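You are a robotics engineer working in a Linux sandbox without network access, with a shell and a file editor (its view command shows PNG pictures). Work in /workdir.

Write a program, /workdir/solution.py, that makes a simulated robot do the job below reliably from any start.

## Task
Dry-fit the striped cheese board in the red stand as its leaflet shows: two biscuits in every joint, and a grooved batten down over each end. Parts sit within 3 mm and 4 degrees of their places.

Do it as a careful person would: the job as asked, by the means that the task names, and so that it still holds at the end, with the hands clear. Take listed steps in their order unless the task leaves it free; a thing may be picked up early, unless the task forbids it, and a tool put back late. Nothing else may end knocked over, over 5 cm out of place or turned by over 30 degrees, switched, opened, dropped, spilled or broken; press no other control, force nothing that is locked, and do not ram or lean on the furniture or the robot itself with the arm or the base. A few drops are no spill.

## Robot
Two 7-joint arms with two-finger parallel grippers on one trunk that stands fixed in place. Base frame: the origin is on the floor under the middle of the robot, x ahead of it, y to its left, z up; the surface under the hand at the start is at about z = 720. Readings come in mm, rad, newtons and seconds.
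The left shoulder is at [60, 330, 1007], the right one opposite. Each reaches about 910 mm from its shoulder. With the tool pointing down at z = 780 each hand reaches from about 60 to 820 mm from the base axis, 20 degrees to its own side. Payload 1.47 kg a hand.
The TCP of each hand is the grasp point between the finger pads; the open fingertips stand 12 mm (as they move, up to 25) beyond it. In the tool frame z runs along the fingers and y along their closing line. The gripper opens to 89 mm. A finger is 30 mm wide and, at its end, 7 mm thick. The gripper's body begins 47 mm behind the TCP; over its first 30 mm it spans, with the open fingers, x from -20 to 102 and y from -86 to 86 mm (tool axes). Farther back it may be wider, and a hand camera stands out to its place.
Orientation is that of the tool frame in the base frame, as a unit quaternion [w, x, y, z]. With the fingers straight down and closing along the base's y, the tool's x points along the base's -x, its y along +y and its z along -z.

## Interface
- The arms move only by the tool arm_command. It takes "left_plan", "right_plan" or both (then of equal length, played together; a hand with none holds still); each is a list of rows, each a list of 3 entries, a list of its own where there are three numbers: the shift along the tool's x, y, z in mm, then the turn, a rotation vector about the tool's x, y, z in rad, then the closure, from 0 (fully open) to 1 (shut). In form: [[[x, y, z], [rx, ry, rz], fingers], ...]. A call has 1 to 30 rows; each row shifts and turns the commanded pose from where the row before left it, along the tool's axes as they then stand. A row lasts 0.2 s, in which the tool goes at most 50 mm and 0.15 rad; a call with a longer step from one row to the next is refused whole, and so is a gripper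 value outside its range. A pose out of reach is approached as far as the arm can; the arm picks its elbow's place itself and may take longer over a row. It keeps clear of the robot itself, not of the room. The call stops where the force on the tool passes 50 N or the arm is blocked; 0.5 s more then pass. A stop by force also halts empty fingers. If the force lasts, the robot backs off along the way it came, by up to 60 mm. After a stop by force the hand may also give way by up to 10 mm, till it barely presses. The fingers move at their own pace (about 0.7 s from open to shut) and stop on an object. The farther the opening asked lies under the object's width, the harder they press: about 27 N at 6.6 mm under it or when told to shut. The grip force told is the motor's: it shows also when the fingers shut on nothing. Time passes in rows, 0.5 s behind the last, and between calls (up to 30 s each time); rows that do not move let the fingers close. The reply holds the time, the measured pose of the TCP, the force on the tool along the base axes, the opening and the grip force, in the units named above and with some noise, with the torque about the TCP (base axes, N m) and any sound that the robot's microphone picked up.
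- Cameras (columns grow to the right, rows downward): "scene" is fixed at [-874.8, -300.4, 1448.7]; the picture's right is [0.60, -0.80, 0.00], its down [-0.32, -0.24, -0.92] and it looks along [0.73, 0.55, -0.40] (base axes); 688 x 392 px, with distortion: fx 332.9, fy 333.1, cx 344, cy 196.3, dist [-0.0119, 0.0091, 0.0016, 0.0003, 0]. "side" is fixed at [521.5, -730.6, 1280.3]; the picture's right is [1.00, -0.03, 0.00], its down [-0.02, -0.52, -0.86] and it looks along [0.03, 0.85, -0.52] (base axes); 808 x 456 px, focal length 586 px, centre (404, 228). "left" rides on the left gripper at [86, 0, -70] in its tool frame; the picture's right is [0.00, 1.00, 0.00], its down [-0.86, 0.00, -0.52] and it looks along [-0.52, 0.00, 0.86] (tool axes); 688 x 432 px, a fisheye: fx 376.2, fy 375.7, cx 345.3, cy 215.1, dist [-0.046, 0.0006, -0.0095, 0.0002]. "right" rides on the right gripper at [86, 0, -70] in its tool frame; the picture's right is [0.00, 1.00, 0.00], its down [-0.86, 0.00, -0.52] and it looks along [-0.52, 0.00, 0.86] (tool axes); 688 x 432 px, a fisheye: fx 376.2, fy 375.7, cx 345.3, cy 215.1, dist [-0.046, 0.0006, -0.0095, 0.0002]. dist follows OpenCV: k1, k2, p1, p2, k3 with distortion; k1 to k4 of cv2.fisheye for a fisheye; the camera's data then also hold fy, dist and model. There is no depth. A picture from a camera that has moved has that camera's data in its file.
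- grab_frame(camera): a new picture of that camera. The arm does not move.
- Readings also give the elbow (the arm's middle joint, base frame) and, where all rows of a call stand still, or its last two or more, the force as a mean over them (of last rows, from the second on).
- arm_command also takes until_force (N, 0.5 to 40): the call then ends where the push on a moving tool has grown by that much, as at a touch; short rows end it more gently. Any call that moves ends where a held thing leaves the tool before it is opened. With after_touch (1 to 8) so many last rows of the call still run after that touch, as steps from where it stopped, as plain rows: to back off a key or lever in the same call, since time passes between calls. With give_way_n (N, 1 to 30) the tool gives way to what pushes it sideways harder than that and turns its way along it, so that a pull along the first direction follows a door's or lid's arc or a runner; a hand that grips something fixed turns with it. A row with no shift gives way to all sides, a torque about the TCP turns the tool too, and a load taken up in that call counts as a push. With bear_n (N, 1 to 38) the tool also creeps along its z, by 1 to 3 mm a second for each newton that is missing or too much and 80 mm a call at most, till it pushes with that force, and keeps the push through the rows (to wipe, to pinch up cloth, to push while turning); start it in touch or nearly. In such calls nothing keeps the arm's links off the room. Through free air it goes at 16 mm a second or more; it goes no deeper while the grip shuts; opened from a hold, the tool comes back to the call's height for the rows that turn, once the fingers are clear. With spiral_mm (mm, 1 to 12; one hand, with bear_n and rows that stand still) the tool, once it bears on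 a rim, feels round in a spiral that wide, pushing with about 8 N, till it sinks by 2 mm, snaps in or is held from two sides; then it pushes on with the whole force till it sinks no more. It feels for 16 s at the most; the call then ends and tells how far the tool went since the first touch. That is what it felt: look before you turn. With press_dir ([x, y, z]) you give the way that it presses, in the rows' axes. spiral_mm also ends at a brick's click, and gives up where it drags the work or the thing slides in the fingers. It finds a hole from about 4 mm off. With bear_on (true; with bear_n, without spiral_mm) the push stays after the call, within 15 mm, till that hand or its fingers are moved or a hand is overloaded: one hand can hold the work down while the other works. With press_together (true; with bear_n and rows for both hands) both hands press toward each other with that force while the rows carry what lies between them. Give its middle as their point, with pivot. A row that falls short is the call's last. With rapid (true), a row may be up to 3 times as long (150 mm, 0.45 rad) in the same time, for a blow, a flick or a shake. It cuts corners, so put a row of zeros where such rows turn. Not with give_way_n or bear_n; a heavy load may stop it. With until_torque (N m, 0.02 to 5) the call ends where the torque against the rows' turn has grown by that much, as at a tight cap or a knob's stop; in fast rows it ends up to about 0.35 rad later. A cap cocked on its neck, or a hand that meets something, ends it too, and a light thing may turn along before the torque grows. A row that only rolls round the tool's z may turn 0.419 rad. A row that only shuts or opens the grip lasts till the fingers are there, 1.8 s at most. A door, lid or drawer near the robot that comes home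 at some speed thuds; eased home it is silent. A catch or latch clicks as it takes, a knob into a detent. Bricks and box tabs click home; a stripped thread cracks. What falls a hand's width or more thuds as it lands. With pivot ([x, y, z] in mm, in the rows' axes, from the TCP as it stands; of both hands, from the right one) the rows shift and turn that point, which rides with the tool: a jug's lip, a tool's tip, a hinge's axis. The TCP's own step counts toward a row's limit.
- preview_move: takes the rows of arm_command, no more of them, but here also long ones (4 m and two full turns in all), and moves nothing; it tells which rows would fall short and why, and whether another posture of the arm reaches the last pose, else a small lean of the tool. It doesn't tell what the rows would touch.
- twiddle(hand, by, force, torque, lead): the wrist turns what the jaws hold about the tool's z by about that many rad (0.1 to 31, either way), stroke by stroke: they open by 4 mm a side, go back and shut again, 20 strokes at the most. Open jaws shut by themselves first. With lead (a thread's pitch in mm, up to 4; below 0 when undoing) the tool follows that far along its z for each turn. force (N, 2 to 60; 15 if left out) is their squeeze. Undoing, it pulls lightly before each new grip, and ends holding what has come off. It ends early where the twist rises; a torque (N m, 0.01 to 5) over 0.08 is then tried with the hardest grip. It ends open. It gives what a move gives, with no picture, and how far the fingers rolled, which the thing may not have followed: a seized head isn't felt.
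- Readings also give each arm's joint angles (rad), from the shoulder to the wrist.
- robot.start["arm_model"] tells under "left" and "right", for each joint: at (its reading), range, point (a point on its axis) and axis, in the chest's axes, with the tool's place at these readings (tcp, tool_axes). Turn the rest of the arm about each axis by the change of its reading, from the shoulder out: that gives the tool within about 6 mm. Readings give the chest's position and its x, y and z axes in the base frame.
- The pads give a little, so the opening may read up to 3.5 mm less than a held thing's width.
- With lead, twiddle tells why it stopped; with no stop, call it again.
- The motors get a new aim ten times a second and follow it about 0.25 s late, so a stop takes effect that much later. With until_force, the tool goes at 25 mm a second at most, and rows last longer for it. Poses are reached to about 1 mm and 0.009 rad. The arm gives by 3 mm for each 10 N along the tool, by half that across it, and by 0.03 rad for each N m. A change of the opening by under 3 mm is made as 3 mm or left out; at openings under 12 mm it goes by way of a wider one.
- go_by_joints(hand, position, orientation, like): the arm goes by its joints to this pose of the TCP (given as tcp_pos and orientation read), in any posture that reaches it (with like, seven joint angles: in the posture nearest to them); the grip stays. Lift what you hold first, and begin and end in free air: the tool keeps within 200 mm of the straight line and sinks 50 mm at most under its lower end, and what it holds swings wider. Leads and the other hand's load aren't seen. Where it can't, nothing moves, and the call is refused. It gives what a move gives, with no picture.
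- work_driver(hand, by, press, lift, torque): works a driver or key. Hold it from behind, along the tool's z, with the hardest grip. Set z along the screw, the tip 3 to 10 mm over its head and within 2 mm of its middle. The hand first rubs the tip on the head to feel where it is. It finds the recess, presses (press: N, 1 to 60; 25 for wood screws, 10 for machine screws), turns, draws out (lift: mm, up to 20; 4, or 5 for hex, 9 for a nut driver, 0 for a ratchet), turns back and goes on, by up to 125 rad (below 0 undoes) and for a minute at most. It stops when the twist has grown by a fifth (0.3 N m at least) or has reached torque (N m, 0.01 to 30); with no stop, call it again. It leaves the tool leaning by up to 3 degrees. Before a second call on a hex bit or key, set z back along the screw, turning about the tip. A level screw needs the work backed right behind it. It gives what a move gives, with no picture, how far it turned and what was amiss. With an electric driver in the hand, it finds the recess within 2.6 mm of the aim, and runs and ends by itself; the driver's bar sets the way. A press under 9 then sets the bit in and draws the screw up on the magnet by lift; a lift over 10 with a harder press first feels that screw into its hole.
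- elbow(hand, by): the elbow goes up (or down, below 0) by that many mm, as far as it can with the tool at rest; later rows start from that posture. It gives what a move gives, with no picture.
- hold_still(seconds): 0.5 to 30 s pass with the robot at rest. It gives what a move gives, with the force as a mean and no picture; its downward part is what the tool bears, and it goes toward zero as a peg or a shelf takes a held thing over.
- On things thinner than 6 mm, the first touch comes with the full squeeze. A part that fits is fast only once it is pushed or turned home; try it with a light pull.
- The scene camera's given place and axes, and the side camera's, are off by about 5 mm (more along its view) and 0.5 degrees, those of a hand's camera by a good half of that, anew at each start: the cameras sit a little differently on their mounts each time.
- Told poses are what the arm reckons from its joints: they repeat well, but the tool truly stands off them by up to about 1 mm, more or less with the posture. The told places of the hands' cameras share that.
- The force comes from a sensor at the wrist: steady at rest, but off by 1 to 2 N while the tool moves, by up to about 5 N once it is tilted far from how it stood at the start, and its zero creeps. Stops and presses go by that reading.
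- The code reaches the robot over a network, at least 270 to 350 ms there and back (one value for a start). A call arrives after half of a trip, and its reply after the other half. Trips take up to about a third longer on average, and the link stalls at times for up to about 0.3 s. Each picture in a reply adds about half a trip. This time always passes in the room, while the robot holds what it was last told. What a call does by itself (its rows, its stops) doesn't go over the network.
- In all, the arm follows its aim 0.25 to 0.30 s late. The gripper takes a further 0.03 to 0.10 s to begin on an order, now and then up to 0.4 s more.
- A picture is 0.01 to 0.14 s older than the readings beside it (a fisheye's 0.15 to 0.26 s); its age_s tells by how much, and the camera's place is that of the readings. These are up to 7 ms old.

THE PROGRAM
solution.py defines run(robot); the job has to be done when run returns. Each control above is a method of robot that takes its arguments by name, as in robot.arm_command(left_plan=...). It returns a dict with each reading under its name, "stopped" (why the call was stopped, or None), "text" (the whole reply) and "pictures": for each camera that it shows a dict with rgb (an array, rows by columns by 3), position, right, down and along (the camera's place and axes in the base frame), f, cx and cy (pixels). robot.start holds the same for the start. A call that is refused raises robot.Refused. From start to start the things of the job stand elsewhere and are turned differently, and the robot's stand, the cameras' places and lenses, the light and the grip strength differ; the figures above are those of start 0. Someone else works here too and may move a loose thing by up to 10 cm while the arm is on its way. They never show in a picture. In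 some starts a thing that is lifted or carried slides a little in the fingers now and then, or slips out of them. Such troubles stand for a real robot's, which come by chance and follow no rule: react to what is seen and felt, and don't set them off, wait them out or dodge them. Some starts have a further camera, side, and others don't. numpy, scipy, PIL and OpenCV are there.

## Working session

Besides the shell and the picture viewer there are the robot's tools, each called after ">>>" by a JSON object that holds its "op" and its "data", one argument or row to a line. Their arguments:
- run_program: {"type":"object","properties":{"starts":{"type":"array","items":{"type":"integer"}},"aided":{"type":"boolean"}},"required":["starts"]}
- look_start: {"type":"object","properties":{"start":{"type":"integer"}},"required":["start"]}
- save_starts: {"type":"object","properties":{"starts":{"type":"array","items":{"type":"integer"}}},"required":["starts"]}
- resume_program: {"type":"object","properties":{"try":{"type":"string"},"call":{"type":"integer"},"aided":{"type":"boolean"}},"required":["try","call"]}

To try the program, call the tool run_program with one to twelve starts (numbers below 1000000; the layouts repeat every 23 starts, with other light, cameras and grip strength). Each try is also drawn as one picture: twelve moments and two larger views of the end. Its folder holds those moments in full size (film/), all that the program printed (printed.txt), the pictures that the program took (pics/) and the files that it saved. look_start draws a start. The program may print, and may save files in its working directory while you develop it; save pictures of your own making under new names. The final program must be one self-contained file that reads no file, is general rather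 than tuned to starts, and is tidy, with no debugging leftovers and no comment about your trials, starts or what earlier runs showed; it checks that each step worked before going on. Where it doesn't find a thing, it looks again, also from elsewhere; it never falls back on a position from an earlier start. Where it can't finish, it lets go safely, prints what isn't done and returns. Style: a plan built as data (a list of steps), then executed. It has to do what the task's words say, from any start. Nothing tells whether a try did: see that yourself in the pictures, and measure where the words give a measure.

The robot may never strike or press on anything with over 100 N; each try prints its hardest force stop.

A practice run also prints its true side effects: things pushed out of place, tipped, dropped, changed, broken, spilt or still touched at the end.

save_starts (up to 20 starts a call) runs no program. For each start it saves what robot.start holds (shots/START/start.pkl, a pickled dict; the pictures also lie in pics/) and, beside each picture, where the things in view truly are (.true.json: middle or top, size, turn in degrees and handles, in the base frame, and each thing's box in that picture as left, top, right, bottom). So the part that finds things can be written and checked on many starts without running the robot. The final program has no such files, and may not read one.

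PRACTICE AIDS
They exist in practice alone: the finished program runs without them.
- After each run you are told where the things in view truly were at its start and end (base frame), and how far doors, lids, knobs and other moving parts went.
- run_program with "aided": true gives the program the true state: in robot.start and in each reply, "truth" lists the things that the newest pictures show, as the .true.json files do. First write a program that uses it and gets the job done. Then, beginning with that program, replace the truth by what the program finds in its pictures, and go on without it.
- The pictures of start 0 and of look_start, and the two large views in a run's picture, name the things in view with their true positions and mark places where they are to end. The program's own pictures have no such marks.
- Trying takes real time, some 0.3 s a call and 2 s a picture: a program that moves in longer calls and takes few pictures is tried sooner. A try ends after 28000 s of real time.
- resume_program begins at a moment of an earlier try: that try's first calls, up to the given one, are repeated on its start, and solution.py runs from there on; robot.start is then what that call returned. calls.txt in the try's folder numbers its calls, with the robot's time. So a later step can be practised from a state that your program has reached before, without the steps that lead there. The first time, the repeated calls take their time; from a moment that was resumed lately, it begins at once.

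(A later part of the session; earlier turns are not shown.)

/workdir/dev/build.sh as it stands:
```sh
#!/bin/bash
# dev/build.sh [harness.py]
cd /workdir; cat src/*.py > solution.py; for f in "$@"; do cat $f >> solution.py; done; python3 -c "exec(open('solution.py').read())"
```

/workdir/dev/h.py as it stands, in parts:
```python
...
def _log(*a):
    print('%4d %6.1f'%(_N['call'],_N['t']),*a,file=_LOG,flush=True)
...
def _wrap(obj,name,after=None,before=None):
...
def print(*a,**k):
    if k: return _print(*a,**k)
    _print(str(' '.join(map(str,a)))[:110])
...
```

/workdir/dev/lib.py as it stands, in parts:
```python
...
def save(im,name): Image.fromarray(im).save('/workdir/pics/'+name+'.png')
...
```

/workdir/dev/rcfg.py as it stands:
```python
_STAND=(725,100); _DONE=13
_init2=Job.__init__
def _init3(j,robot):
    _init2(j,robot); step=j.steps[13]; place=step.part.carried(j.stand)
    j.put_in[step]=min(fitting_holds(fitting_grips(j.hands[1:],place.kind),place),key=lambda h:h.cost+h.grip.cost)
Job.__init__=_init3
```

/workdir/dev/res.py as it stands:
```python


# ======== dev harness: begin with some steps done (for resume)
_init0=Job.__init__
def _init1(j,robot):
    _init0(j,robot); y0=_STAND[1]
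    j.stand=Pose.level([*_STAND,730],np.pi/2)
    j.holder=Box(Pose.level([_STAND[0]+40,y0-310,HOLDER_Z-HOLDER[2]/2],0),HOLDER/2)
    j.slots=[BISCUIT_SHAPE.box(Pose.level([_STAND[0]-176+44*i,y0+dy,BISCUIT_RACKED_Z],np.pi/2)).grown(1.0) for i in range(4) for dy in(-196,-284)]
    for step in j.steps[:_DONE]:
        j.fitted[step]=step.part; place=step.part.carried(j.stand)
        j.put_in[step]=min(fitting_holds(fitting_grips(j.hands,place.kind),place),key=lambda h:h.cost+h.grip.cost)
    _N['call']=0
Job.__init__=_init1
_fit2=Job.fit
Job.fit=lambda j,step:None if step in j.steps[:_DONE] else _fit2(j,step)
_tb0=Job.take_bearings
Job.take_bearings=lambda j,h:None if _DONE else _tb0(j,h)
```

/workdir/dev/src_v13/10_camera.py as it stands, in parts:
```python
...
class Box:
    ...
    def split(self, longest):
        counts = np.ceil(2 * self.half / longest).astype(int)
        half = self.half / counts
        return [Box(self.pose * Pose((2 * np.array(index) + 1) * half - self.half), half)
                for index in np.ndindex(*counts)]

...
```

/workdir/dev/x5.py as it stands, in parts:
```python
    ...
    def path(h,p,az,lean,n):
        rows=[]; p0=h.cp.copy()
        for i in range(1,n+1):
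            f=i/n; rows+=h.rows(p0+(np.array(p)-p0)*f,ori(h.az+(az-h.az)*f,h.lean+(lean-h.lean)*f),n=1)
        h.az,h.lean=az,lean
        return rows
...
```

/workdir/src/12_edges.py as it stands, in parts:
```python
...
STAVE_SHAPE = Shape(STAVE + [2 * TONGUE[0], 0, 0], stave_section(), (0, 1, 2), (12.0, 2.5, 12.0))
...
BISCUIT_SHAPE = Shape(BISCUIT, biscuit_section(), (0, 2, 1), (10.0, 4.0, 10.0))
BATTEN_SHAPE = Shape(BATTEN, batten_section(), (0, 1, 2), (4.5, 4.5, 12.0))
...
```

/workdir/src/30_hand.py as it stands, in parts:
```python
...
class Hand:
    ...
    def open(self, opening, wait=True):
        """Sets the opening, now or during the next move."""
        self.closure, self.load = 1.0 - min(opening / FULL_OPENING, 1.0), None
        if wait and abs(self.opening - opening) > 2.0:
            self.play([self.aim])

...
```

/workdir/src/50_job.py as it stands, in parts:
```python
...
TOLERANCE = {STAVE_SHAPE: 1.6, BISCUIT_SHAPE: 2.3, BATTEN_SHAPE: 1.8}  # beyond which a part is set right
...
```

```bash
cd /workdir; grep -v "fit \(batten\|stand\)" runs/043_start122/log.txt | cut -c1-170 | tail -32 | grep -v "~~~\|in g$\|try: r=f"; sed -n '/^def plan_setting_aside/,/^def plan_handover/p' src/40_plan.py; sed -n '/def spots/,/^def /p' src/40_plan.py | head -40
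```

```text
  27  606.9     feel False [-0.4  0.5 -0.2] f [1.4 0.4 1.3] w 29.6
  28  608.2     shut w 18.1 f [1.5 0.2 1.4] err [-0.5  0.5 -0.4]
  28  608.2    MISHAP in check the batten stands too high
  28  608.2 RECOVER right [723.5 -25.2 888.1] az90 pi0 le54 w 18.1
  28  608.2 PUTBACK
  29  612.4 Traceback (most recent call last):
  File "solution.py", line 2470, in run
    try: _run(_Robot(robot))
  File "solution.py", line 2367, in run
    job.recover()
           ~^^^^^^^^
  File "solution.py", line 1897, in recover
    self.clear_hand()
  File "solution.py", line 1903, in clear_hand
    self.put_back(hand)
           ~^^^^^^^^
  File "solution.py", line 2036, in put_back
    step, held = next(step for step in self.open_steps() if step.part.kind is kind), [present_hold(hand)]
  File "solution.py", line 1761, in present_hold
    grip = Grip(hand, hand.load.pose.inverse(), hand.grip_width, hand.origin.grip.depth, 0.0)
                                                                 ^^^^^^^^^^^^^^^^
AttributeError: 'NoneType' object has no attribute 'grip'

def plan_setting_aside(takes, place, spots, hands, obstacles, later_obstacles):
    """How a part gets to one of these spots on the bench, from where it can later go to its place."""
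    fits = best_grips(fitting_holds(fitting_grips(hands, place.kind), place), later_obstacles)
    options = []
    for spot, room in spots:
        downs = [Transfer(take, put) for take in takes for put in holds([take.grip], [spot], (0,), LIFT)]
        ups = [Transfer(take, fit) for fit in fits for take in holds([fit.grip], [spot], (0,), LIFT)]
        if downs and ups:
            down, up = min(downs, key=lambda t: t.cost), min(ups, key=lambda t: t.cost)
            options.append((down.cost + up.cost + max(0.0, 60.0 - room) / 8.0, down, up))
    return next((down for _, down, up in sorted(options, key=lambda option: option[0])
                 if down.put.is_clear(obstacles) and up.take.is_clear(later_obstacles)), None)


def plan_laying_out(takes, spots, obstacles):
    """How a fallen part gets to a roomy spot between the hands."""
    options = [(Transfer(take, put), abs(spot.pose.p[1]) / 40.0 + max(0.0, 70.0 - room) / 6.0)
               for spot, room in spots for take in takes for put in holds([take.grip], [spot], (0,), LIFT)]
    options.sort(key=lambda option: option[0].cost + option[1])
    return next((transfer for transfer, _ in options if transfer.put.is_clear(obstacles)), None)


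def drag_shifts(part, along, room, obstacles):
    """The shifts that bring a fallen part more into the open when it is pressed this far along its length, each with
    what it gains. An end can only be pulled, and the rest then trails."""
    half = part.kind.shape.half
    length = part.pose.R @ (half * (half > 50))
    shares = np.linspace(0.6 * along, along, 3) if along else np.linspace(-0.9, 0.9, 7)
    spine = part.pose.p + np.outer(shares, length)
    gaps = [min(box.distance(spine).min(), np.median(half)) - 1.5 for box in obstacles]
    for yaw in 2 * ALL_YAWS[::2]:
        way = np.array([math.cos(yaw), math.sin(yaw), 0])
        for shift in np.outer(np.arange(6.0, 200.0, 6.0), way) if along * (way @ length) > -20.0 else ():
            blocked = any(box.distance(spine + shift).min() < gap for box, gap in zip(obstacles, gaps))
            if blocked or spine[:, 0].min() + shift[0] < 520:
                break
            gain = room.hardship(spine) - room.hardship(spine + shift) - np.linalg.norm(shift) / 15.0
            if gain > 0 and np.linalg.norm(shift) > 20:
                yield gain, shift


def pressing_holds(hands, part, along, obstacles):
    """How a corner of the shut fingers can be set on a fallen part, this far along its length."""
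    half, grips = part.kind.shape.half, []
    top = part.pose.to_base(along * half * (half > 50)) + UP * np.min(half / (np.abs(part.pose.R[2]) + 1e-9))
    for azimuth, lean in itertools.product(2 * ALL_YAWS[::4], np.radians([20, 35, 50, 62])):
        tool = Pose(top, orientation(azimuth, 0, lean)) * Pose([FINGER_WIDTH / 2, 0, -FINGER_REACH])
        grips += [Grip(hand, part.pose.inverse() * tool, 0.0, 0.0, lean) for hand in hands]
    return best_grips(holds(grips, [part], (0,), LIFT), obstacles)


def plan_drag(hands, part, room, obstacles):
    """How shut fingers slide a fallen part straight to where it is easier to get: their hold and the shift."""
    options, hull = [], Hull(0.0)
    for along in (0, 0.85, -0.85) if part.kind.shape.half.max() > 50 else (0,):
        presses = sorted(pressing_holds(hands, part, along, obstacles), key=lambda press: press.cost + press.grip.cost)
        options += [(gain, presses, shift) for gain, shift in drag_shifts(part, along, room, obstacles) if presses]
    for _, presses, shift in sorted(options, key=lambda option: -option[0]):
        for press in presses:
            hand, tools = press.grip.hand, [press.tool().shifted(shift * share) for share in np.linspace(1, 0, 10)]
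            clear = (hand.clearance(tool, hull, obstacles) >= 0 for tool in tools)
            if hand.stretch(tools[0]) <= MOST_STRETCH and all(clear):
                return press, shift
    return None


# ---------------------------------------------------------------- passing a part from hand to hand

MEETING_POINTS = [(580, 0, 790), (580, 0, 830), (560, 0, 880), (540, 0, 950), (520, 0, 1020)]
MEETING_TURNS = [(0, -25, 0), (0, -5, 0), (0, -45, 0), (0, -25, 30), (0, -25, -30)]  # degrees about x, y and z


@dataclass
class Handover:
    take: Hold  # of the giving hand
    meeting: Pose  # of the part
    grip: Grip  # of the other hand
    put: Hold  # with that grip, which may have the part upside down

    @property
    def offering(self):
        """The giving hand's tool pose."""
        return self.meeting * self.take.grip.tool


def can_meet(giving, taking):
    """Whether two grips on one part leave room for each other, coming and going."""
    if not -0.8 < giving.tool.R[:, 2] @ taking.tool.R[:, 2] < 0.45:
        return False
    hull = Hull(taking.width + 2 * FINGER_ROOM)
    boxes = [box.grown(8.0) for box in BODY] + finger_boxes(giving.width) + finger_boxes(giving.width + 2 * FINGER_ROOM)
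    for giver, taker in ((0, 0), (0, RUN_UP / 2), (RUN_UP / 2, 0)):
        points = backed_off(giving.tool, giver).to_local(backed_off(taking.tool, taker).to_base(hull.points))
        if any(np.any(box.distance(points) < hull.room + 2.0) for box in boxes):
            return False
    return True


def meeting_poses(giving, taking):
    """Poses of a part in which each hand comes from its own side, and the taking hand's camera looks down."""
    a, b = giving.tool.R[:, 2], taking.tool.R[:, 2]
    level = Rotation.align_vectors([-UP, [0, taking.hand.mirror, 0]], [a + b, a - b])[0]
    for point, degrees in itertools.product(MEETING_POINTS, MEETING_TURNS):
        R = (Rotation.from_euler("xyz", degrees, degrees=True) * level).as_matrix()
        if (R @ taking.tool.R @ NOMINAL_MOUNT.R)[2, 2] < -0.3:
            yield Pose(point - R @ (giving.tool.p + taking.tool.p) / 2, R)


def plan_handover(takes, place, hands, obstacles):
    def spots(self, part):
        """Places where a part could stand, or a fallen one lie, each with the room round it."""
        rest = laid_level(part.kind.shape, Pose(R=part.pose.R if part.fallen else None), BENCH_Z)
        outline = part.kind.shape.box(rest).points(20.0)
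        nudges = np.array(list(itertools.product(range(0, 40, 10), range(0, 50, 10), [0])))
        corners = itertools.product(range(500, 680, 40), range(-300, 450, 50), [0])
        for yaw, corner in itertools.product(np.radians(range(0, 360, 30)), corners):
            rooms = self.round((corner + nudges)[:, None] + outline @ turn(UP * yaw).T)
            if rooms.max() > 16.0:
                pose = Pose.level(corner + nudges[rooms.argmax()], yaw) * rest
                yield Part(part.kind, pose, True, part.fallen), rooms.max()


def best_grips(candidates, obstacles, count=3):
```

```bash
cd /workdir; sed -i 's/^Job.__init__=_init3/def _init4(j,robot):\n    _init3(j,robot); j.hands[1].origin=j.put_in[j.steps[13]]\nJob.__init__=_init4/' dev/rcfg.py; dev/build.sh dev/h.py dev/res.py dev/rcfg.py
```

```text
(no output)
```

>>> {"op": "resume_program", "data": {
  "try": "039_start122",
  "call": 295
}}

```text
start 122: the program ran to its end; ended at 811 s after 120 calls; force stops 0; side effects: none; picture: runs/044_start122/film.png
truly, at the start (base frame, mm): tongued walnut stave middle [822.0, 215.0, 737.0], turned 90.0 degrees; tongued maple stave middle [611.0, 363.0, 737.0], turned -5.0 degrees; tongued cherry stave middle [583.0, 74.0, 737.0], turned 75.0 degrees; tongued maple stave middle [645.0, 291.0, 737.0], turned -163.0 degrees; tongued walnut stave middle [724.0, 446.0, 737.0], turned 0.0 degrees; oval beech biscuit middle [549.0, -96.0, 737.0], turned -90.0 degrees; oval beech biscuit middle [593.0, -96.0, 737.0], turned -90.0 degrees; oval beech biscuit middle [637.0, -96.0, 737.0], turned -90.0 degrees; oval beech biscuit middle [681.0, -96.0, 737.0], turned -90.0 degrees; oval beech biscuit middle [549.0, -184.0, 737.0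], turned -90.0 degrees; oval beech biscuit middle [593.0, -184.0, 737.0], turned -90.0 degrees; oval beech biscuit middle [637.0, -184.0, 737.0], turned -90.0 degrees; oval beech biscuit middle [681.0, -184.0, 737.0], turned -90.0 degrees; grooved oak batten middle [730.0, -210.0, 811.0], turned -90.0 degrees; grooved oak batten middle [800.0, -210.0, 811.0], turned -90.0 degrees; brown mailer front wall middle [550.0, -670.0, 721.0], turned to 0.0 degrees (shut 90.0, open 0.0)
truly, at the end (base frame, mm): tongued walnut stave middle [725.0, 100.0, 745.0], turned 90.0 degrees; tongued maple stave middle [725.0, 100.0, 847.0], turned -90.0 degrees; tongued cherry stave middle [725.0, 100.0, 813.0], turned 90.0 degrees; tongued maple stave middle [725.0, 100.0, 779.0], turned 90.0 degrees; tongued walnut stave middle [725.0, 100.0, 881.0], turned -90.0 degrees; grooved oak batten middle [725.0, -3.0, 813.0], turned -90.0 degrees; grooved oak batten middle [725.0, 203.0, 813.0], turned 90.0 degrees; brown mailer left inner wall middle [625.0, -504.0, 721.0], turned to 0.0 degrees (shut 90.0, open 0.0); brown mailer left wall top middle [625.0, -530.0, 721.0], turned to -0.0 degrees (shut 90.0, open 0.0); brown mailer left front ear middle [551.0, -563.0, 721.0], turned to -0.0 degrees (shut 90.0, open 0.0); brown mailer left outer wall middle [625.0, -557.0, 721.0], turned to -0.0 degrees (shut 90.0, open 0.0); brown mailer left back ear middle [699.0, -563.0, 721.0], turned to 0.0 degrees (shut 90.0, open 0.0); brown mailer front wall middle [550.0, -670.0, 721.0], turned to 0.0 degrees (shut 90.0, open 0.0); brown mailer middle [625.0, -670.0, 721.0], turned -90.0 degrees; brown mailer left lid wing middle [776.0, -576.0, 721.0], turned to 0.0 degrees (shut 90.0,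 open 0.0); brown mailer back wall middle [701.0, -670.0, 721.0], turned to -0.0 degrees (shut 90.0, open 0.0)
truly, parts that move: brown mailer front wall turns from 90 (shut) to 0 (open) degrees: 0 at the start, 0 to 0 on the way, 0 at the end; brown mailer left inner wall turns from 90 (shut) to 0 (open) degrees: 0 at the start, 0 to 0 on the way, 0 at the end; brown mailer left front ear turns from 90 (shut) to 0 (open) degrees: -0 at the start, -0 to -0 on the way, -0 at the end; brown mailer left outer wall turns from 90 (shut) to 0 (open) degrees: -0 at the start, -0 to -0 on the way, -0 at the end; brown mailer left back ear turns from 90 (shut) to 0 (open) degrees: 0 at the start, 0 to 0 on the way, 0 at the end; brown mailer left lid wing turns from 90 (shut) to 0 (open) degrees: 0 at the start, 0 to 0 on the way, 0 at the end; brown mailer back wall turns from 90 (shut) to 0 (open) degrees: -0 at the start, -0 to -0 on the way, -0 at the end; brown mailer lid turns from 90 (shut) to 0 (open) degrees: -0 at the start, -0 to -0 on the way, -0 at the end
fit right batten: the batten stands too high
The board is dry-fitted.
calls 120 t 810.4
```

```bash
cd /workdir; cat > dev/tight.py <<'E'

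TOLERANCE.update({STAVE_SHAPE:0.9,BISCUIT_SHAPE:1.1,BATTEN_SHAPE:0.9})
_wrap(Job,'set_right',None,lambda j,step,part,offset:_log('SETRIGHT',part.kind.name,offset))
E
dev/build.sh dev/h.py dev/tight.py
```

```text
(no output)
```

>>> {"op": "run_program", "data": {
  "starts": [64,84,95,111]
}}

```text
start 64: the program ran to its end; ended at 670 s after 365 calls; force stops 0; side effects: none; picture: runs/045_start64/film.png
truly, at the start (base frame, mm): 
truly, at the end (base frame, mm): tongued walnut stave middle [725.0, 0.0, 745.0], turned -90.0 degrees; tongued maple stave middle [725.0, 0.0, 779.0], turned -90.0 degrees; tongued cherry stave middle [725.0, 0.0, 813.0], turned -90.0 degrees; tongued maple stave middle [725.0, 0.0, 847.0], turned 90.0 degrees; tongued walnut stave middle [725.0, 0.0, 881.0], turned -90.0 degrees; grooved oak batten middle [724.0, -103.0, 813.0], turned -90.0 degrees; grooved oak batten middle [725.0, 103.0, 813.0], turned 90.0 degrees; brown mailer left inner wall middle [625.0, -604.0, 721.0], turned to 0.0 degrees (shut 90.0, open 0.0); brown mailer left wall top middle [625.0, -630.0, 721.0], turned to -0.0 degrees (shut 90.0, open 0.0); brown mailer left outer wall middle [625.0, -657.0, 721.0], turned to -0.0 degrees (shut 90.0, open 0.0); brown mailer left front ear middle [551.0, -663.0, 721.0], turned to -0.0 degrees (shut 90.0, open 0.0); brown mailer left back ear middle [699.0, -663.0, 721.0], turned to 0.0 degrees (shut 90.0, open 0.0); brown mailer left lid wing middle [776.0, -676.0, 721.0], turned to 0.0 degrees (shut 90.0, open 0.0); brown mailer front wall middle [550.0, -770.0, 721.0], turned to 0.0 degrees (shut 90.0, open 0.0); brown mailer middle [625.0, -770.0, 721.0], turned -90.0 degrees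; mailer leaflet middle [982.0, -460.0, 853.0], turned -90.0 degrees
truly, parts that move: brown mailer left outer wall turns from 90 (shut) to 0 (open) degrees: -0 at the start, -0 to -0 on the way, -0 at the end; brown mailer left back ear turns from 90 (shut) to 0 (open) degrees: 0 at the start, 0 to 0 on the way, 0 at the end; brown mailer left inner wall turns from 90 (shut) to 0 (open) degrees: 0 at the start, 0 to 0 on the way, 0 at the end; brown mailer left wall top turns from 90 (shut) to 0 (open) degrees: -0 at the start, -0 to -0 on the way, -0 at the end; brown mailer left front ear turns from 90 (shut) to 0 (open) degrees: -0 at the start, -0 to -0 on the way, -0 at the end; brown mailer left lid wing turns from 90 (shut) to 0 (open) degrees: 0 at the start, 0 to 0 on the way, 0 at the end; brown mailer front wall turns from 90 (shut) to 0 (open) degrees: 0 at the start, 0 to 0 on the way, 0 at the end
The board is dry-fitted.
calls 364 t 670.0

start 84: the program ran to its end; ended at 1459 s after 684 calls; force stops 0; side effects: none; picture: runs/045_start84/film.png
truly, at the start (base frame, mm): 
truly, at the end (base frame, mm): tongued walnut stave middle [725.0, 100.0, 745.0], turned -90.0 degrees; tongued maple stave middle [725.0, 100.0, 779.0], turned -90.0 degrees; tongued cherry stave middle [725.0, 100.0, 813.0], turned -90.0 degrees; tongued maple stave middle [725.0, 100.0, 847.0], turned -90.0 degrees; tongued walnut stave middle [725.0, 99.0, 881.0], turned -90.0 degrees; oval beech biscuit middle [725.0, 52.0, 829.0], turned -90.0 degrees; oval beech biscuit middle [725.0, 148.0, 829.0], turned -90.0 degrees; oval beech biscuit middle [725.0, 149.0, 795.0], turned -90.0 degrees; oval beech biscuit middle [725.0, 52.0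, 863.0], turned 91.0 degrees; oval beech biscuit middle [725.0, 147.0, 863.0], turned -90.0 degrees; oval beech biscuit middle [725.0, 52.0, 795.0], turned -90.0 degrees; oval beech biscuit middle [725.0, 52.0, 761.0], turned -90.0 degrees; oval beech biscuit middle [725.0, 148.0, 761.0], turned -90.0 degrees; grooved oak batten middle [725.0, -4.0, 813.0], turned -90.0 degrees; grooved oak batten middle [725.0, 204.0, 813.0], turned 90.0 degrees; brown mailer left inner wall middle [625.0, -504.0, 721.0], turned to 0.0 degrees (shut 90.0, open 0.0)
truly, parts that move: brown mailer left inner wall turns from 90 (shut) to 0 (open) degrees: 0 at the start, 0 to 0 on the way, 0 at the end
fit stave 1, the slotted walnut stave: the cherry stave has left the left hand
fit left biscuit of joint 1: the biscuit has left the left hand
fit right biscuit of joint 4: no biscuit is to be seen
fit right biscuit of joint 4: the fallen biscuit is not to be seen clearly
fit right biscuit of joint 4: the left hand did not get the biscuit (opening 0.0)
fit right biscuit of joint 4: the fallen biscuit is not to be seen clearly
The board is dry-fitted.
calls 683 t 1459.3

start 95: the program ran to its end; ended at 1104 s after 595 calls; force stops 0; side effects: none; picture: runs/045_start95/film.png
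truly, at the start (base frame, mm): 
truly, at the end (base frame, mm): tongued walnut stave middle [725.0, -100.0, 745.0], turned -90.0 degrees; tongued maple stave middle [725.0, -101.0, 779.0], turned 90.0 degrees; tongued cherry stave middle [725.0, -101.0, 813.0], turned -90.0 degrees; tongued maple stave middle [725.0, -100.0, 847.0], turned 90.0 degrees; tongued walnut stave middle [725.0, -101.0, 881.0], turned -90.0 degrees; grooved oak batten middle [725.0, -204.0, 813.0], turned -90.0 degrees; grooved oak batten middle [725.0, 3.0, 813.0], turned 89.0 degrees; brown mailer left inner wall middle [625.0, -704.0, 721.0], turned to 0.0 degrees (shut 90.0, open 0.0); brown mailer left wall top middle [625.0, -730.0, 721.0], turned to -0.0 degrees (shut 90.0, open 0.0); brown mailer left outer wall middle [625.0, -757.0, 721.0], turned to -0.0 degrees (shut 90.0, open 0.0); brown mailer left front ear middle [551.0, -763.0, 721.0], turned to -0.0 degrees (shut 90.0, open 0.0); brown mailer left back ear middle [699.0, -763.0, 721.0], turned to 0.0 degrees (shut 90.0, open 0.0)
truly, parts that move: brown mailer left inner wall turns from 90 (shut) to 0 (open) degrees: 0 at the start, 0 to 0 on the way, 0 at the end; brown mailer left wall top turns from 90 (shut) to 0 (open) degrees: -0 at the start, -0 to -0 on the way, -0 at the end; brown mailer left outer wall turns from 90 (shut) to 0 (open) degrees: -0 at the start, -0 to -0 on the way, -0 at the end; brown mailer left front ear turns from 90 (shut) to 0 (open) degrees: -0 at the start, -0 to -0 on the way, -0 at the end; brown mailer left back ear turns from 90 (shut) to 0 (open) degrees: 0 at the start, 0 to 0 on the way, 0 at the end
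fit left biscuit of joint 1: the right hand did not get the biscuit (opening 0.0)
fit left biscuit of joint 1: the biscuit is not seen in its place
fit left biscuit of joint 1: the biscuit has left the right hand
solution.py:515: RuntimeWarning: invalid value encountered in scalar power
  return FINGER_REACH - 14.0 * (opening / FULL_OPENING) ** 2.2
fit stave 3, the cherry stave: cannot convert float NaN to integer
fit stave 3, the cherry stave: the cherry stave is not where it was seen
The board is dry-fitted.
calls 594 t 1103.7

start 111: the program ran to its end; ended at 1243 s after 575 calls; force stops 0; side effects: none; picture: runs/045_start111/film.png
truly, at the start (base frame, mm): 
truly, at the end (base frame, mm): tongued walnut stave middle [775.0, 1.0, 745.0], turned -90.0 degrees; tongued maple stave middle [776.0, 1.0, 847.0], turned -90.0 degrees; tongued cherry stave middle [776.0, 1.0, 813.0], turned 90.0 degrees; tongued maple stave middle [775.0, 1.0, 779.0], turned 90.0 degrees; tongued walnut stave middle [776.0, 0.0, 881.0], turned -90.0 degrees; oval beech biscuit middle [775.0, 48.0, 863.0], turned -90.0 degrees; oval beech biscuit middle [775.0, 48.0, 829.0], turned -90.0 degrees; oval beech biscuit middle [775.0, 49.0, 761.0], turned -90.0 degrees; oval beech biscuit middle [776.0, -47.0, 863.0], turned -90.0 degrees; oval beech biscuit middle [775.0, 48.0, 795.0], turned -90.0 degrees; oval beech biscuit middle [776.0, -47.0, 829.0], turned -90.0 degrees; oval beech biscuit middle [776.0, -47.0, 795.0], turned 90.0 degrees; grooved oak batten middle [775.0, -103.0, 813.0], turned -91.0 degrees; grooved oak batten middle [775.0, 104.0, 813.0], turned 90.0 degrees; brown mailer left inner wall middle [675.0, -604.0, 721.0], turned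 to 0.0 degrees (shut 90.0, open 0.0); brown mailer left wall top middle [675.0, -630.0, 721.0], turned to -0.0 degrees (shut 90.0, open 0.0)
truly, parts that move: brown mailer left inner wall turns from 90 (shut) to 0 (open) degrees: 0 at the start, 0 to 0 on the way, 0 at the end; brown mailer left wall top turns from 90 (shut) to 0 (open) degrees: -0 at the start, -0 to -0 on the way, -0 at the end; brown mailer left front ear turns from 90 (shut) to 0 (open) degrees: -0 at the start, -0 to -0 on the way, -0 at the end
fit right biscuit of joint 1: the right hand has no clear way
fit right biscuit of joint 1: the biscuit has left the right hand
fit right biscuit of joint 1: the biscuit has left the right hand
fit left batten: the batten has left the left hand
The board is dry-fitted.
calls 575 t 1243.3
```

```bash
cd /workdir; for s in 64 84 95 111; do echo == $s; grep -E "SETRIGHT|   check|MISHAP" runs/045_start$s/log.txt | awk '/SETRIGHT/{printf "\n%s %s %s", $1, $4, substr($0,index($0,"[")); p=1; next} /MISHAP/{printf " !%s", substr($0,index($0,"MISHAP")+7,60); next} p{printf " -> %s", substr($0,index($0,"check")+6); p=0}'; echo; done; grep -n "\*\* 2.2" -B3 -A12 src/14_gripper.py | cut -c1-150
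```

```text
== 64

88 maple [-1.2  0.2  0.3] -> [-0.2 -0.5  0.6]
271 plain [-1.  -0.7 -0.2] -> [ 0.6 -1.4  0.2]
347 batten [-1.9  0.5  0.6] -> [ 0.1  0.9 -0.2]
== 84
 !in play the cherry stave has left the left hand !in play the biscuit has left the left hand
147 biscuit [ 3.9  0.8 -0.5] -> [ 5.8  0.4 -0. ]
159 biscuit [ 5.8  0.4 -0. ] -> [2.  1.1 0.9]
191 maple [-5.3 -0.5 -0.3] -> [-1.6 -0.7  0. ]
205 maple [-1.6 -0.7  0. ] -> [-0.6 -0.6 -0.6]
236 biscuit [ 1.7  0.  -0.5] -> [0.3 0.8 0.3] !in travel the right hand has no clear way !in fit no biscuit is to be seen !in travel the left hand has no clear way !in travel the left hand has no clear way !in travel the left hand has no clear way !in travel the left hand has no clear way !in study the fallen biscuit is not to be seen clearly !in shut the left hand did not get the biscuit (opening 0.0) !in travel the left hand has no clear way !in travel the left hand has no clear way !in travel the left hand has no clear way !in travel the left hand has no clear way !in study the fallen biscuit is not to be seen clearly
== 95

59 biscuit [ 4.5  1.2 -0. ] !in shut the right hand did not get the biscuit (opening 0.0) -> None !in check the biscuit is not seen in its place
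115 biscuit [4.5 1.5 0.7] !in play the biscuit has left the right hand -> [ 0.7 -0.3 -0.4]
163 biscuit [ 5.1  1.1 -0.5] -> [1.8 0.  0.2]
177 biscuit [1.8 0.  0.2] -> [1.7 0.7 0.5]
208 maple [10.   0.4 -2.1] -> [ 3.4 -0.6 -1.8]
222 maple [ 3.4 -0.6 -1.8] -> [ 0.3 -0.6 -1.6]
250 biscuit [-2.   0.2  0.2] -> [0.9 0.7 0.6]
288 biscuit [-2.2 -0.4 -0.1] -> [3.9 0.  0.8] !in fit the cherry stave is not where it was seen
436 biscuit [-2.   0.   0.3] -> [ 0.3 -0.2 -0.3]
522 batten [ 2.3  0.4 -0.1] -> [ 1.7  0.8 -1. ]
536 batten [ 1.7  0.8 -1. ] -> [ 0.   0.9 -0.8]
== 111

37 slotted [ 1.7 -0.1 -0.1] -> [-0.5 -0.2  0.3] !in travel the right hand has no clear way !in play the biscuit has left the right hand !in play the biscuit has left the right hand
242 biscuit [1.6 0.8 0.3] -> [-0.1  0.5  0.3]
444 batten [ 1.5  0.  -1. ] -> [-1.1  0.1  0.5] !in play the batten has left the left hand
556 batten [-2.4  0.6 -0.5] -> [ 0.6 -0.8 -0.8]
10-
11-
12-def finger_reach(opening):
13:    return FINGER_REACH - 14.0 * (opening / FULL_OPENING) ** 2.2
14-
15-
16-def finger_boxes(opening):
17-    """The fingers and their links in tool axes."""
18-    tip, x, y = finger_reach(opening), FINGER_WIDTH / 2, opening / 2
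19-    stages = [(x, 7.5, tip - 20, tip), (8.5, 13.3, tip - 20, tip - 6.5), (x, 13.5, tip - 45, tip - 16),
20-              (x, 28.0, tip - 62, tip - 40), (x, 53.0 - 0.25 * y, -80, -38)]
21-    return [Box.between((-half_width, side * y, low), (half_width, side * (y + thickness), high))
22-            for half_width, thickness, low, high in stages for side in (1, -1)]
23-
24-
25-def open_finger_edges():
```

```bash
cd /workdir; grep -v "      fit" runs/045_start95/log.txt | grep -n "MISHAP" | head -8 | cut -c1-120; n=$(grep -v "      fit" runs/045_start95/log.txt | grep -n "MISHAP" | head -1 | cut -d: -f1); grep -v "      fit" runs/045_start95/log.txt | sed -n "$((n-14)),$((n+2))p" | cut -c1-130; echo; n=$(grep -v "      fit" runs/045_start111/log.txt | grep -n "MISHAP" | head -1 | cut -d: -f1); grep -v "      fit" runs/045_start111/log.txt | sed -n "$((n-8)),$((n+2))p" | cut -c1-130
```

```text
50:  62  129.8    MISHAP in shut the right hand did not get the biscuit (opening 0.0)
69:  89  185.8    MISHAP in check the biscuit is not seen in its place
93: 119  247.7    MISHAP in play the biscuit has left the right hand
253: 325  605.6    MISHAP in fit the cherry stave is not where it was seen
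  49  111.0    ! arm_command {'until_force': 4.0} stopped in row 4 (right hand): the force on the tool changed by as muc []
  49  111.0     feel True [ 0.3 -0.2 15.4] f [ 0.4 -1.4  0.2] w 4.0
  49  111.0    lower -> 9.3
  52  115.7     settle [0.1 0.  0.3] miss 0.7 f [ 0.2 -1.4 -0.2]
  53  117.4    ! arm_command {'until_force': 4.0} stopped in row 5 (right hand): the force on the tool changed by as muc []
  53  117.4     feel True [-0.  -0.2 11.4] f [-0.2 -1.5  0. ] w 4.0
  53  117.4    lower -> 5.3
  56  121.9     travel right [633.2 -97.5 828. ] az90 pi0 le40 miss 0.4 q [-0.   0.6  0.3  1.7  0.8  0.8 -1.9]
  57  121.9    check [ 4.5  1.2 -0. ]
  58  124.2     travel right [678.3 -97.7 828.2] az90 pi0 le40 miss 0.4 q [-0.   0.8  0.2  1.5  0.7  0.9 -1.8]
  59  124.2    check [ 1.2  1.  -0. ]
  59  124.2 SETRIGHT biscuit [ 4.5  1.2 -0. ]
  60  126.5     travel right [722.1 -60.8 810.1] az91 pi0 le40 miss 1.1 q [ 0.1  1.   0.2  1.2  0.6  1.  -1.7]
  61  128.4     feel False [0.4 0.3 0.3] f [ 0.1 -1.1  0. ] w 16.1
  62  129.8    MISHAP in shut the right hand did not get the biscuit (opening 0.0)
  62  129.8 RECOVER right [723.  -60.7 792.9] az91 pi0 le40 w 0.0
  65  137.2     travel right [ 581.6 -350.8 1019.6] az0 pi0 le42 miss 2.0 q [-0.3 -0.2  0.2  2.5  0.3  0.2 -0.3]

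  61  127.5     settle [ 0.3 -0.1  0.1] miss 0.7 f [0.5 0.3 0.2]
  62  130.7    ! arm_command {'until_force': 4.0} stopped in row 11 (left hand): the force on the tool changed by as muc []
  62  130.7     feel True [0.9 0.3 5.1] f [0.5 0.1 0.5] w 4.1
  62  130.7    lower -> -0.8
  65  135.9     travel left [682.4 105.6 818.7] az-90 pi2 le52 miss 1.5 q [-0.6  1.1  1.   1.6  0.1  0.7 -1.7]
  66  135.9    check [-0.7  1.   0.7]
  66  135.9 STEP right biscuit of joint 1
  68  145.4     travel right [ 723.4 -232.5  850.8] az90 pi-3 le32 miss 1.5 q [ 0.4  0.9 -0.6  1.3  1.1  1.3 -2.1]
  69  145.4    MISHAP in travel the right hand has no clear way
  69  145.4 RECOVER right [ 723.4 -232.5  850.8] az90 pi-3 le32 w 17.7
  72  153.3     travel right [ 579.7 -349.8 1019.7] az0 pi0 le42 miss 0.6 q [ 0.3 -0.3 -0.4  2.5 -0.2  0.2  0.1]
```

```bash
cd /workdir; grep -E "find|STUDIED|MISHAP in (fit|study|shut)|STEP right biscuit of joint 4|sharpened" runs/045_start84/log.txt | cut -c1-110 | tail -22; sed -n '/STEP left biscuit of joint 1/,/MISHAP/p' runs/045_start95/log.txt | grep -E "fit (bisc|stave)|lower|aim" | cut -c1-110 | tail -14; python3 - <<'E'
import glob,os,numpy as np
from PIL import Image
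d='/workdir/runs/045_start95'
fs=[f for f in sorted(glob.glob(d+'/pics/*.png'),key=lambda f:int(os.path.basename(f).split('_')[0])) if not os.path.basename(f).startswith('000')]
calls=[int(l.split()[0]) for l in open(d+'/calls.txt') if 'grab_frame' in l]
sel=[f for c,f in zip(calls,fs) if 40<=c<=59 or 84<=c<=89][:6]
print(sel)
Image.fromarray(np.vstack([np.hstack([np.array(Image.open(f).convert('RGB'))[60:400,130:560] for f in (sel+sel)[i:i+3]]) for i in (0,3)])).save('/workdir/pics/m.png')
E
```

```text
 423  850.4 STEP right biscuit of joint 4
 423  850.4    MISHAP in fit no biscuit is to be seen
 444  892.3    find biscuit [759.2 106.9 740.4] like 0.85
 444  892.3 STEP right biscuit of joint 4
 444  892.3    MISHAP in study the fallen biscuit is not to be seen clearly
 463  939.6    find biscuit [675.1 140.6 723.2] like 0.83
 463  939.6 STEP right biscuit of joint 4
 477  976.0    find biscuit [674.7 142.4 723. ] like 0.93
 477  976.0    sharpened d[-0.4 -0.9 -0.4] r[86.  7. 13.] like 0.92
 477  976.0   STUDIED biscuit [674.3 142.  722. ] up[-0.0, 1.0, -0.0] yaw91
 481  989.7    MISHAP in shut the left hand did not get the biscuit (opening 0.0)
 501 1028.0    find biscuit [759.6 107.3 732.2] like 0.86
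 501 1028.0 STEP right biscuit of joint 4
 501 1028.0    MISHAP in study the fallen biscuit is not to be seen clearly
 520 1073.2    find biscuit [677.5 132.3 723.2] like 0.84
 520 1073.2 STEP right biscuit of joint 4
 528 1091.8    find biscuit [677.  133.5 722.7] like 0.89
 528 1091.8    sharpened d[ 0.1 -0.7 -0.1] r[-46. -10.  -9.] like 0.89
 528 1091.8   STUDIED biscuit [677.2 133.4 722. ] up[0.0, 1.0, -0.0] yaw-84
 551 1148.4    find biscuit [629.6  80.9 723.5] like 1.05
 551 1148.4    sharpened d[-0.  -1.4  0.2] r[-153.   -8.   14.] like 1.03
 551 1148.4   STUDIED biscuit [629.6  80.9 722. ] up[-0.0, 1.0, 0.0] yaw-84
 286  527.3       fit biscuit pic 286 d[ 2.2  0.4 -0.1] r[ 53. -20.   3.] q0.81 
 288  529.6       fit stave pic 288 d[-0.2  2.9  0.9] r[ 0. -0.  5.] q0.62 
 288  529.6       fit stave pic 288 d[-0.3  2.9  1. ] r[ 0. -0.  5.] q0.62 
 288  529.6       fit biscuit pic 288 d[4.4 0.3 0.2] r[17. 10. -1.] q0.50 
 298  544.0       fit stave pic 298 d[-0.   1.2 -2.3] r[ 0.  0. 16.] q0.64 
 298  544.0       fit stave pic 298 d[-0.   2.1 -2.5] r[-1.  1. -2.] q1.00 
 298  544.0       fit biscuit pic 298 d[-3.9 -0.   0.8] r[-1.  8.  0.] q0.50 
 300  546.3       fit stave pic 300 d[-0.2  2.1 -0.7] r[-0. -0. 10.] q0.52 
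 300  546.3       fit stave pic 300 d[-0.2  2.9  0.1] r[-0. -0. -3.] q0.67 
 300  546.3       fit biscuit pic 300 d[ 0.7  0.3 -0.4] r[ 25. -13.   1.] q1.00 
 303  556.2       fit stave pic 303 d[ 1.9 -2.  -0.3] r[-1. -1. -4.] q0.88 
 321  600.9       fit stave pic 321 d[-0.5  0.8 -0.4] r[-0. -1.  3.] q0.92 
 323  603.2       fit stave pic 323 d[-2.8 -6.4 -0.6] r[-0. -0. -8.] q0.08 
 325  605.6       fit stave pic 325 d[-5.3 -6.9 -1. ] r[-1.  0. -9.] q0.17 
['/workdir/runs/045_start95/pics/057_right.png', '/workdir/runs/045_start95/pics/074_right.png', '/workdir/runs/045_start95/pics/076_right.png', '/workdir/runs/045_start95/pics/108_right.png', '/workdir/runs/045_start95/pics/110_right.png', '/workdir/runs/045_start95/pics/112_right.png']
```

View /workdir/pics/m.png

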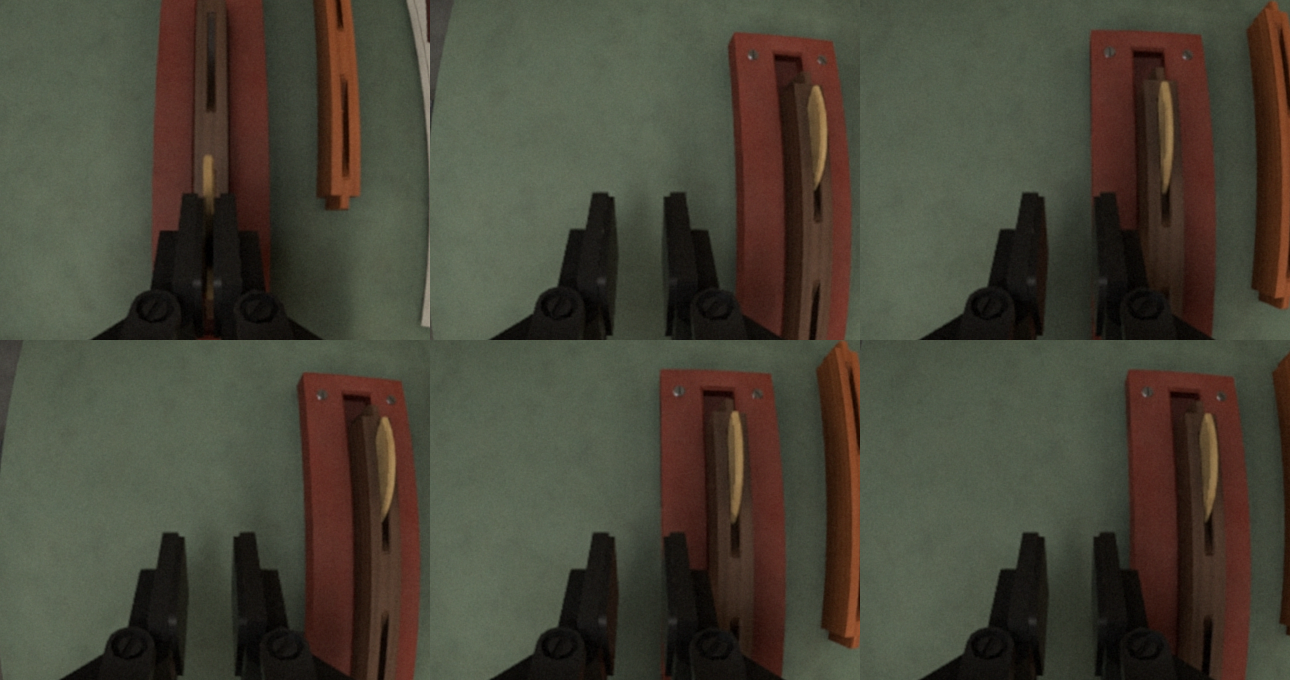

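```bash
cd /workdir; cat dev/build.sh; ls src dev; cat src/14_gripper.py; wc -l src/*.py; uptime; nproc
```

```text
#!/bin/bash
# dev/build.sh [harness.py]
cd /workdir; cat src/*.py > solution.py; for f in "$@"; do cat $f >> solution.py; done; python3 -c "exec(open('solution.py').read())"
dev:
all.sh
build.sh
cfg.py
cov.sh
crops.py
env.py
fake.py
fits.py
foff.npy
h.py
held.py
inj.py
joints.py
kin.py
lay0.pkl
lay1.pkl
lay10.pkl
lay11.pkl
lay12.pkl
lay13.pkl
lay14.pkl
lay15.pkl
lay16.pkl
lay17.pkl
lay18.pkl
lay19.pkl
lay2.pkl
lay20.pkl
lay21.pkl
lay22.pkl
lay3.pkl
lay4.pkl
lay5.pkl
lay6.pkl
lay7.pkl
lay8.pkl
lay9.pkl
lg.sh
lh.sh
lib.py
mklay.py
mont.py
old_find.py
raw.py
rcfg.py
rect.py
replay.py
res.py
sol_016.py
solution_v11_clean.py
src_v0
src_v1
src_v10
src_v11
src_v12
src_v13
src_v2
src_v3
src_v4
src_v5
src_v6
src_v7
src_v8
src_v9
st.py
stat.py
t1.py
t10.py
t11.py
t12.py
t13.py
t14.py
t15.py
t16.py
t17.py
t18.py
t19.py
t2.py
t20.py
t21.py
t22.py
t23.py
t24.py
t25.py
t26.py
t27.py
t28.py
t29.py
t3.py
t30.py
t31.py
t32.py
t4.py
t40.py
t41.py
t42.py
t43.py
t44.py
t45.py
t46.py
t47.py
t48.py
t49.py
t5.py
t50.py
t51.py
t52.py
t53.py
t54.py
t55.py
t56.py
t57.py
t58.py
t59.py
t6.py
t60.py
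t61.py
t62.py
t63.py
t64.py
t65.py
t66.py
t67.py
t7.py
t8.py
t9.py
tight.py
x1.py
x2.py
x3.py
x4.py
x5.py
x6.py
x7.py
xbase.py

src:
00_head.py
10_camera.py
12_edges.py
14_gripper.py
16_parts.py
20_find.py
22_stray.py
28_arm.py
30_hand.py
40_plan.py
50_job.py
# ---------------------------------------------------------------- the gripper and its camera

FULL_OPENING = 89.0
FINGER_REACH = 24.5  # from the TCP to the fingertips, nearly shut
FINGER_WIDTH = 30.0
CAMERA_TILT = math.radians(31.1)
NOMINAL_MOUNT = Pose([86, 0, -70], turn([0, -CAMERA_TILT, 0]) @ turn([0, 0, math.pi / 2]))
BODY = [Box.between((-25, -56, -100), (35, 56, -45)), Box.between((-40, -42, -200), (40, 42, -90)),
        Box.between((30, -16, -100), (112, 16, -62)), Box.between((-55, -55, -300), (55, 55, -200))]


def finger_reach(opening):
    return FINGER_REACH - 14.0 * (opening / FULL_OPENING) ** 2.2


def finger_boxes(opening):
    """The fingers and their links in tool axes."""
    tip, x, y = finger_reach(opening), FINGER_WIDTH / 2, opening / 2
    stages = [(x, 7.5, tip - 20, tip), (8.5, 13.3, tip - 20, tip - 6.5), (x, 13.5, tip - 45, tip - 16),
              (x, 28.0, tip - 62, tip - 40), (x, 53.0 - 0.25 * y, -80, -38)]
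    return [Box.between((-half_width, side * y, low), (half_width, side * (y + thickness), high))
            for half_width, thickness, low, high in stages for side in (1, -1)]


def open_finger_edges():
    """What the camera sees of the fully open fingers against the background, in tool axes."""
    lines = [((15, 47.3, 10.2), (15, 50.8, 10.2), 1, (0, 0, 1)),
             ((11, 44.4, 10.2), (-9, 44.4, 10.1), 3, (0, 0, 1)),
             ((-14.25, 44.4, 5), (-14.25, 44.4, -20), 4, (-1, 0, 0)),
             ((15, 52.1, 8.5), (15, 52.1, -5), 2, (0, 1, 0)),
             ((15, 53.1, -9), (15, 53.15, -27), 3, (0, 1, 0)),
             ((9, 65.2, -36.8), (9, 71.5, -43.1), 2, (0, 0.74, 0.67))]
    pieces = facing(np.array([piece for line in lines for piece in cut_edge(*line)]), NOMINAL_MOUNT.p)
    return np.concatenate([pieces, pieces * [1, -1, 1]])


def calibrate_mount(pictures):
    """Where the camera truly sits on the hand, from the open fingers, and the share of their edges found."""
    view, edges = View(pictures[0], NOMINAL_MOUNT), open_finger_edges()
    view.rgb = np.mean([picture["rgb"] for picture in pictures], axis=0, dtype=np.float32)
    across = np.arange(-7, 7.1, 0.4)
    grid = np.stack(np.meshgrid(across, across, np.arange(-8, 8.1, 1.0)), -1).reshape(-1, 3)
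    profiles = Profiles(view, Pose(), edges, 10.0, brighter_outside=True)
    score = profiles.support(-grid @ NOMINAL_MOUNT.R.T @ edges[:, 2].T)
    view.camera = NOMINAL_MOUNT.nudged([*grid[score.argmax()], 0, 0, 0])
    for reach in (1.5, 0.9):
        pieces, pixels = Profiles(view, Pose(), edges, reach, brighter_outside=True).peaks(2.0)

        def gaps(x):
            return edge_gaps(view, NOMINAL_MOUNT.nudged(x[:6]), Pose(), pieces, pixels) - x[6]

        step = solve(gaps, [3, 3, 4, 0.005, 0.005, 0.005, 0.2])
        view.camera = NOMINAL_MOUNT.nudged(step[:6])
    return view.camera, np.sum(np.abs(gaps(step)) < 0.8) / len(edges)


    39 src/00_head.py
   144 src/10_camera.py
   319 src/12_edges.py
    56 src/14_gripper.py
    81 src/16_parts.py
   253 src/20_find.py
   142 src/22_stray.py
    44 src/28_arm.py
   290 src/30_hand.py
   349 src/40_plan.py
   661 src/50_job.py
  2378 total
 13:04:45 up 19:41,  0 users,  load average: 0.08, 0.04, 0.08
2
```

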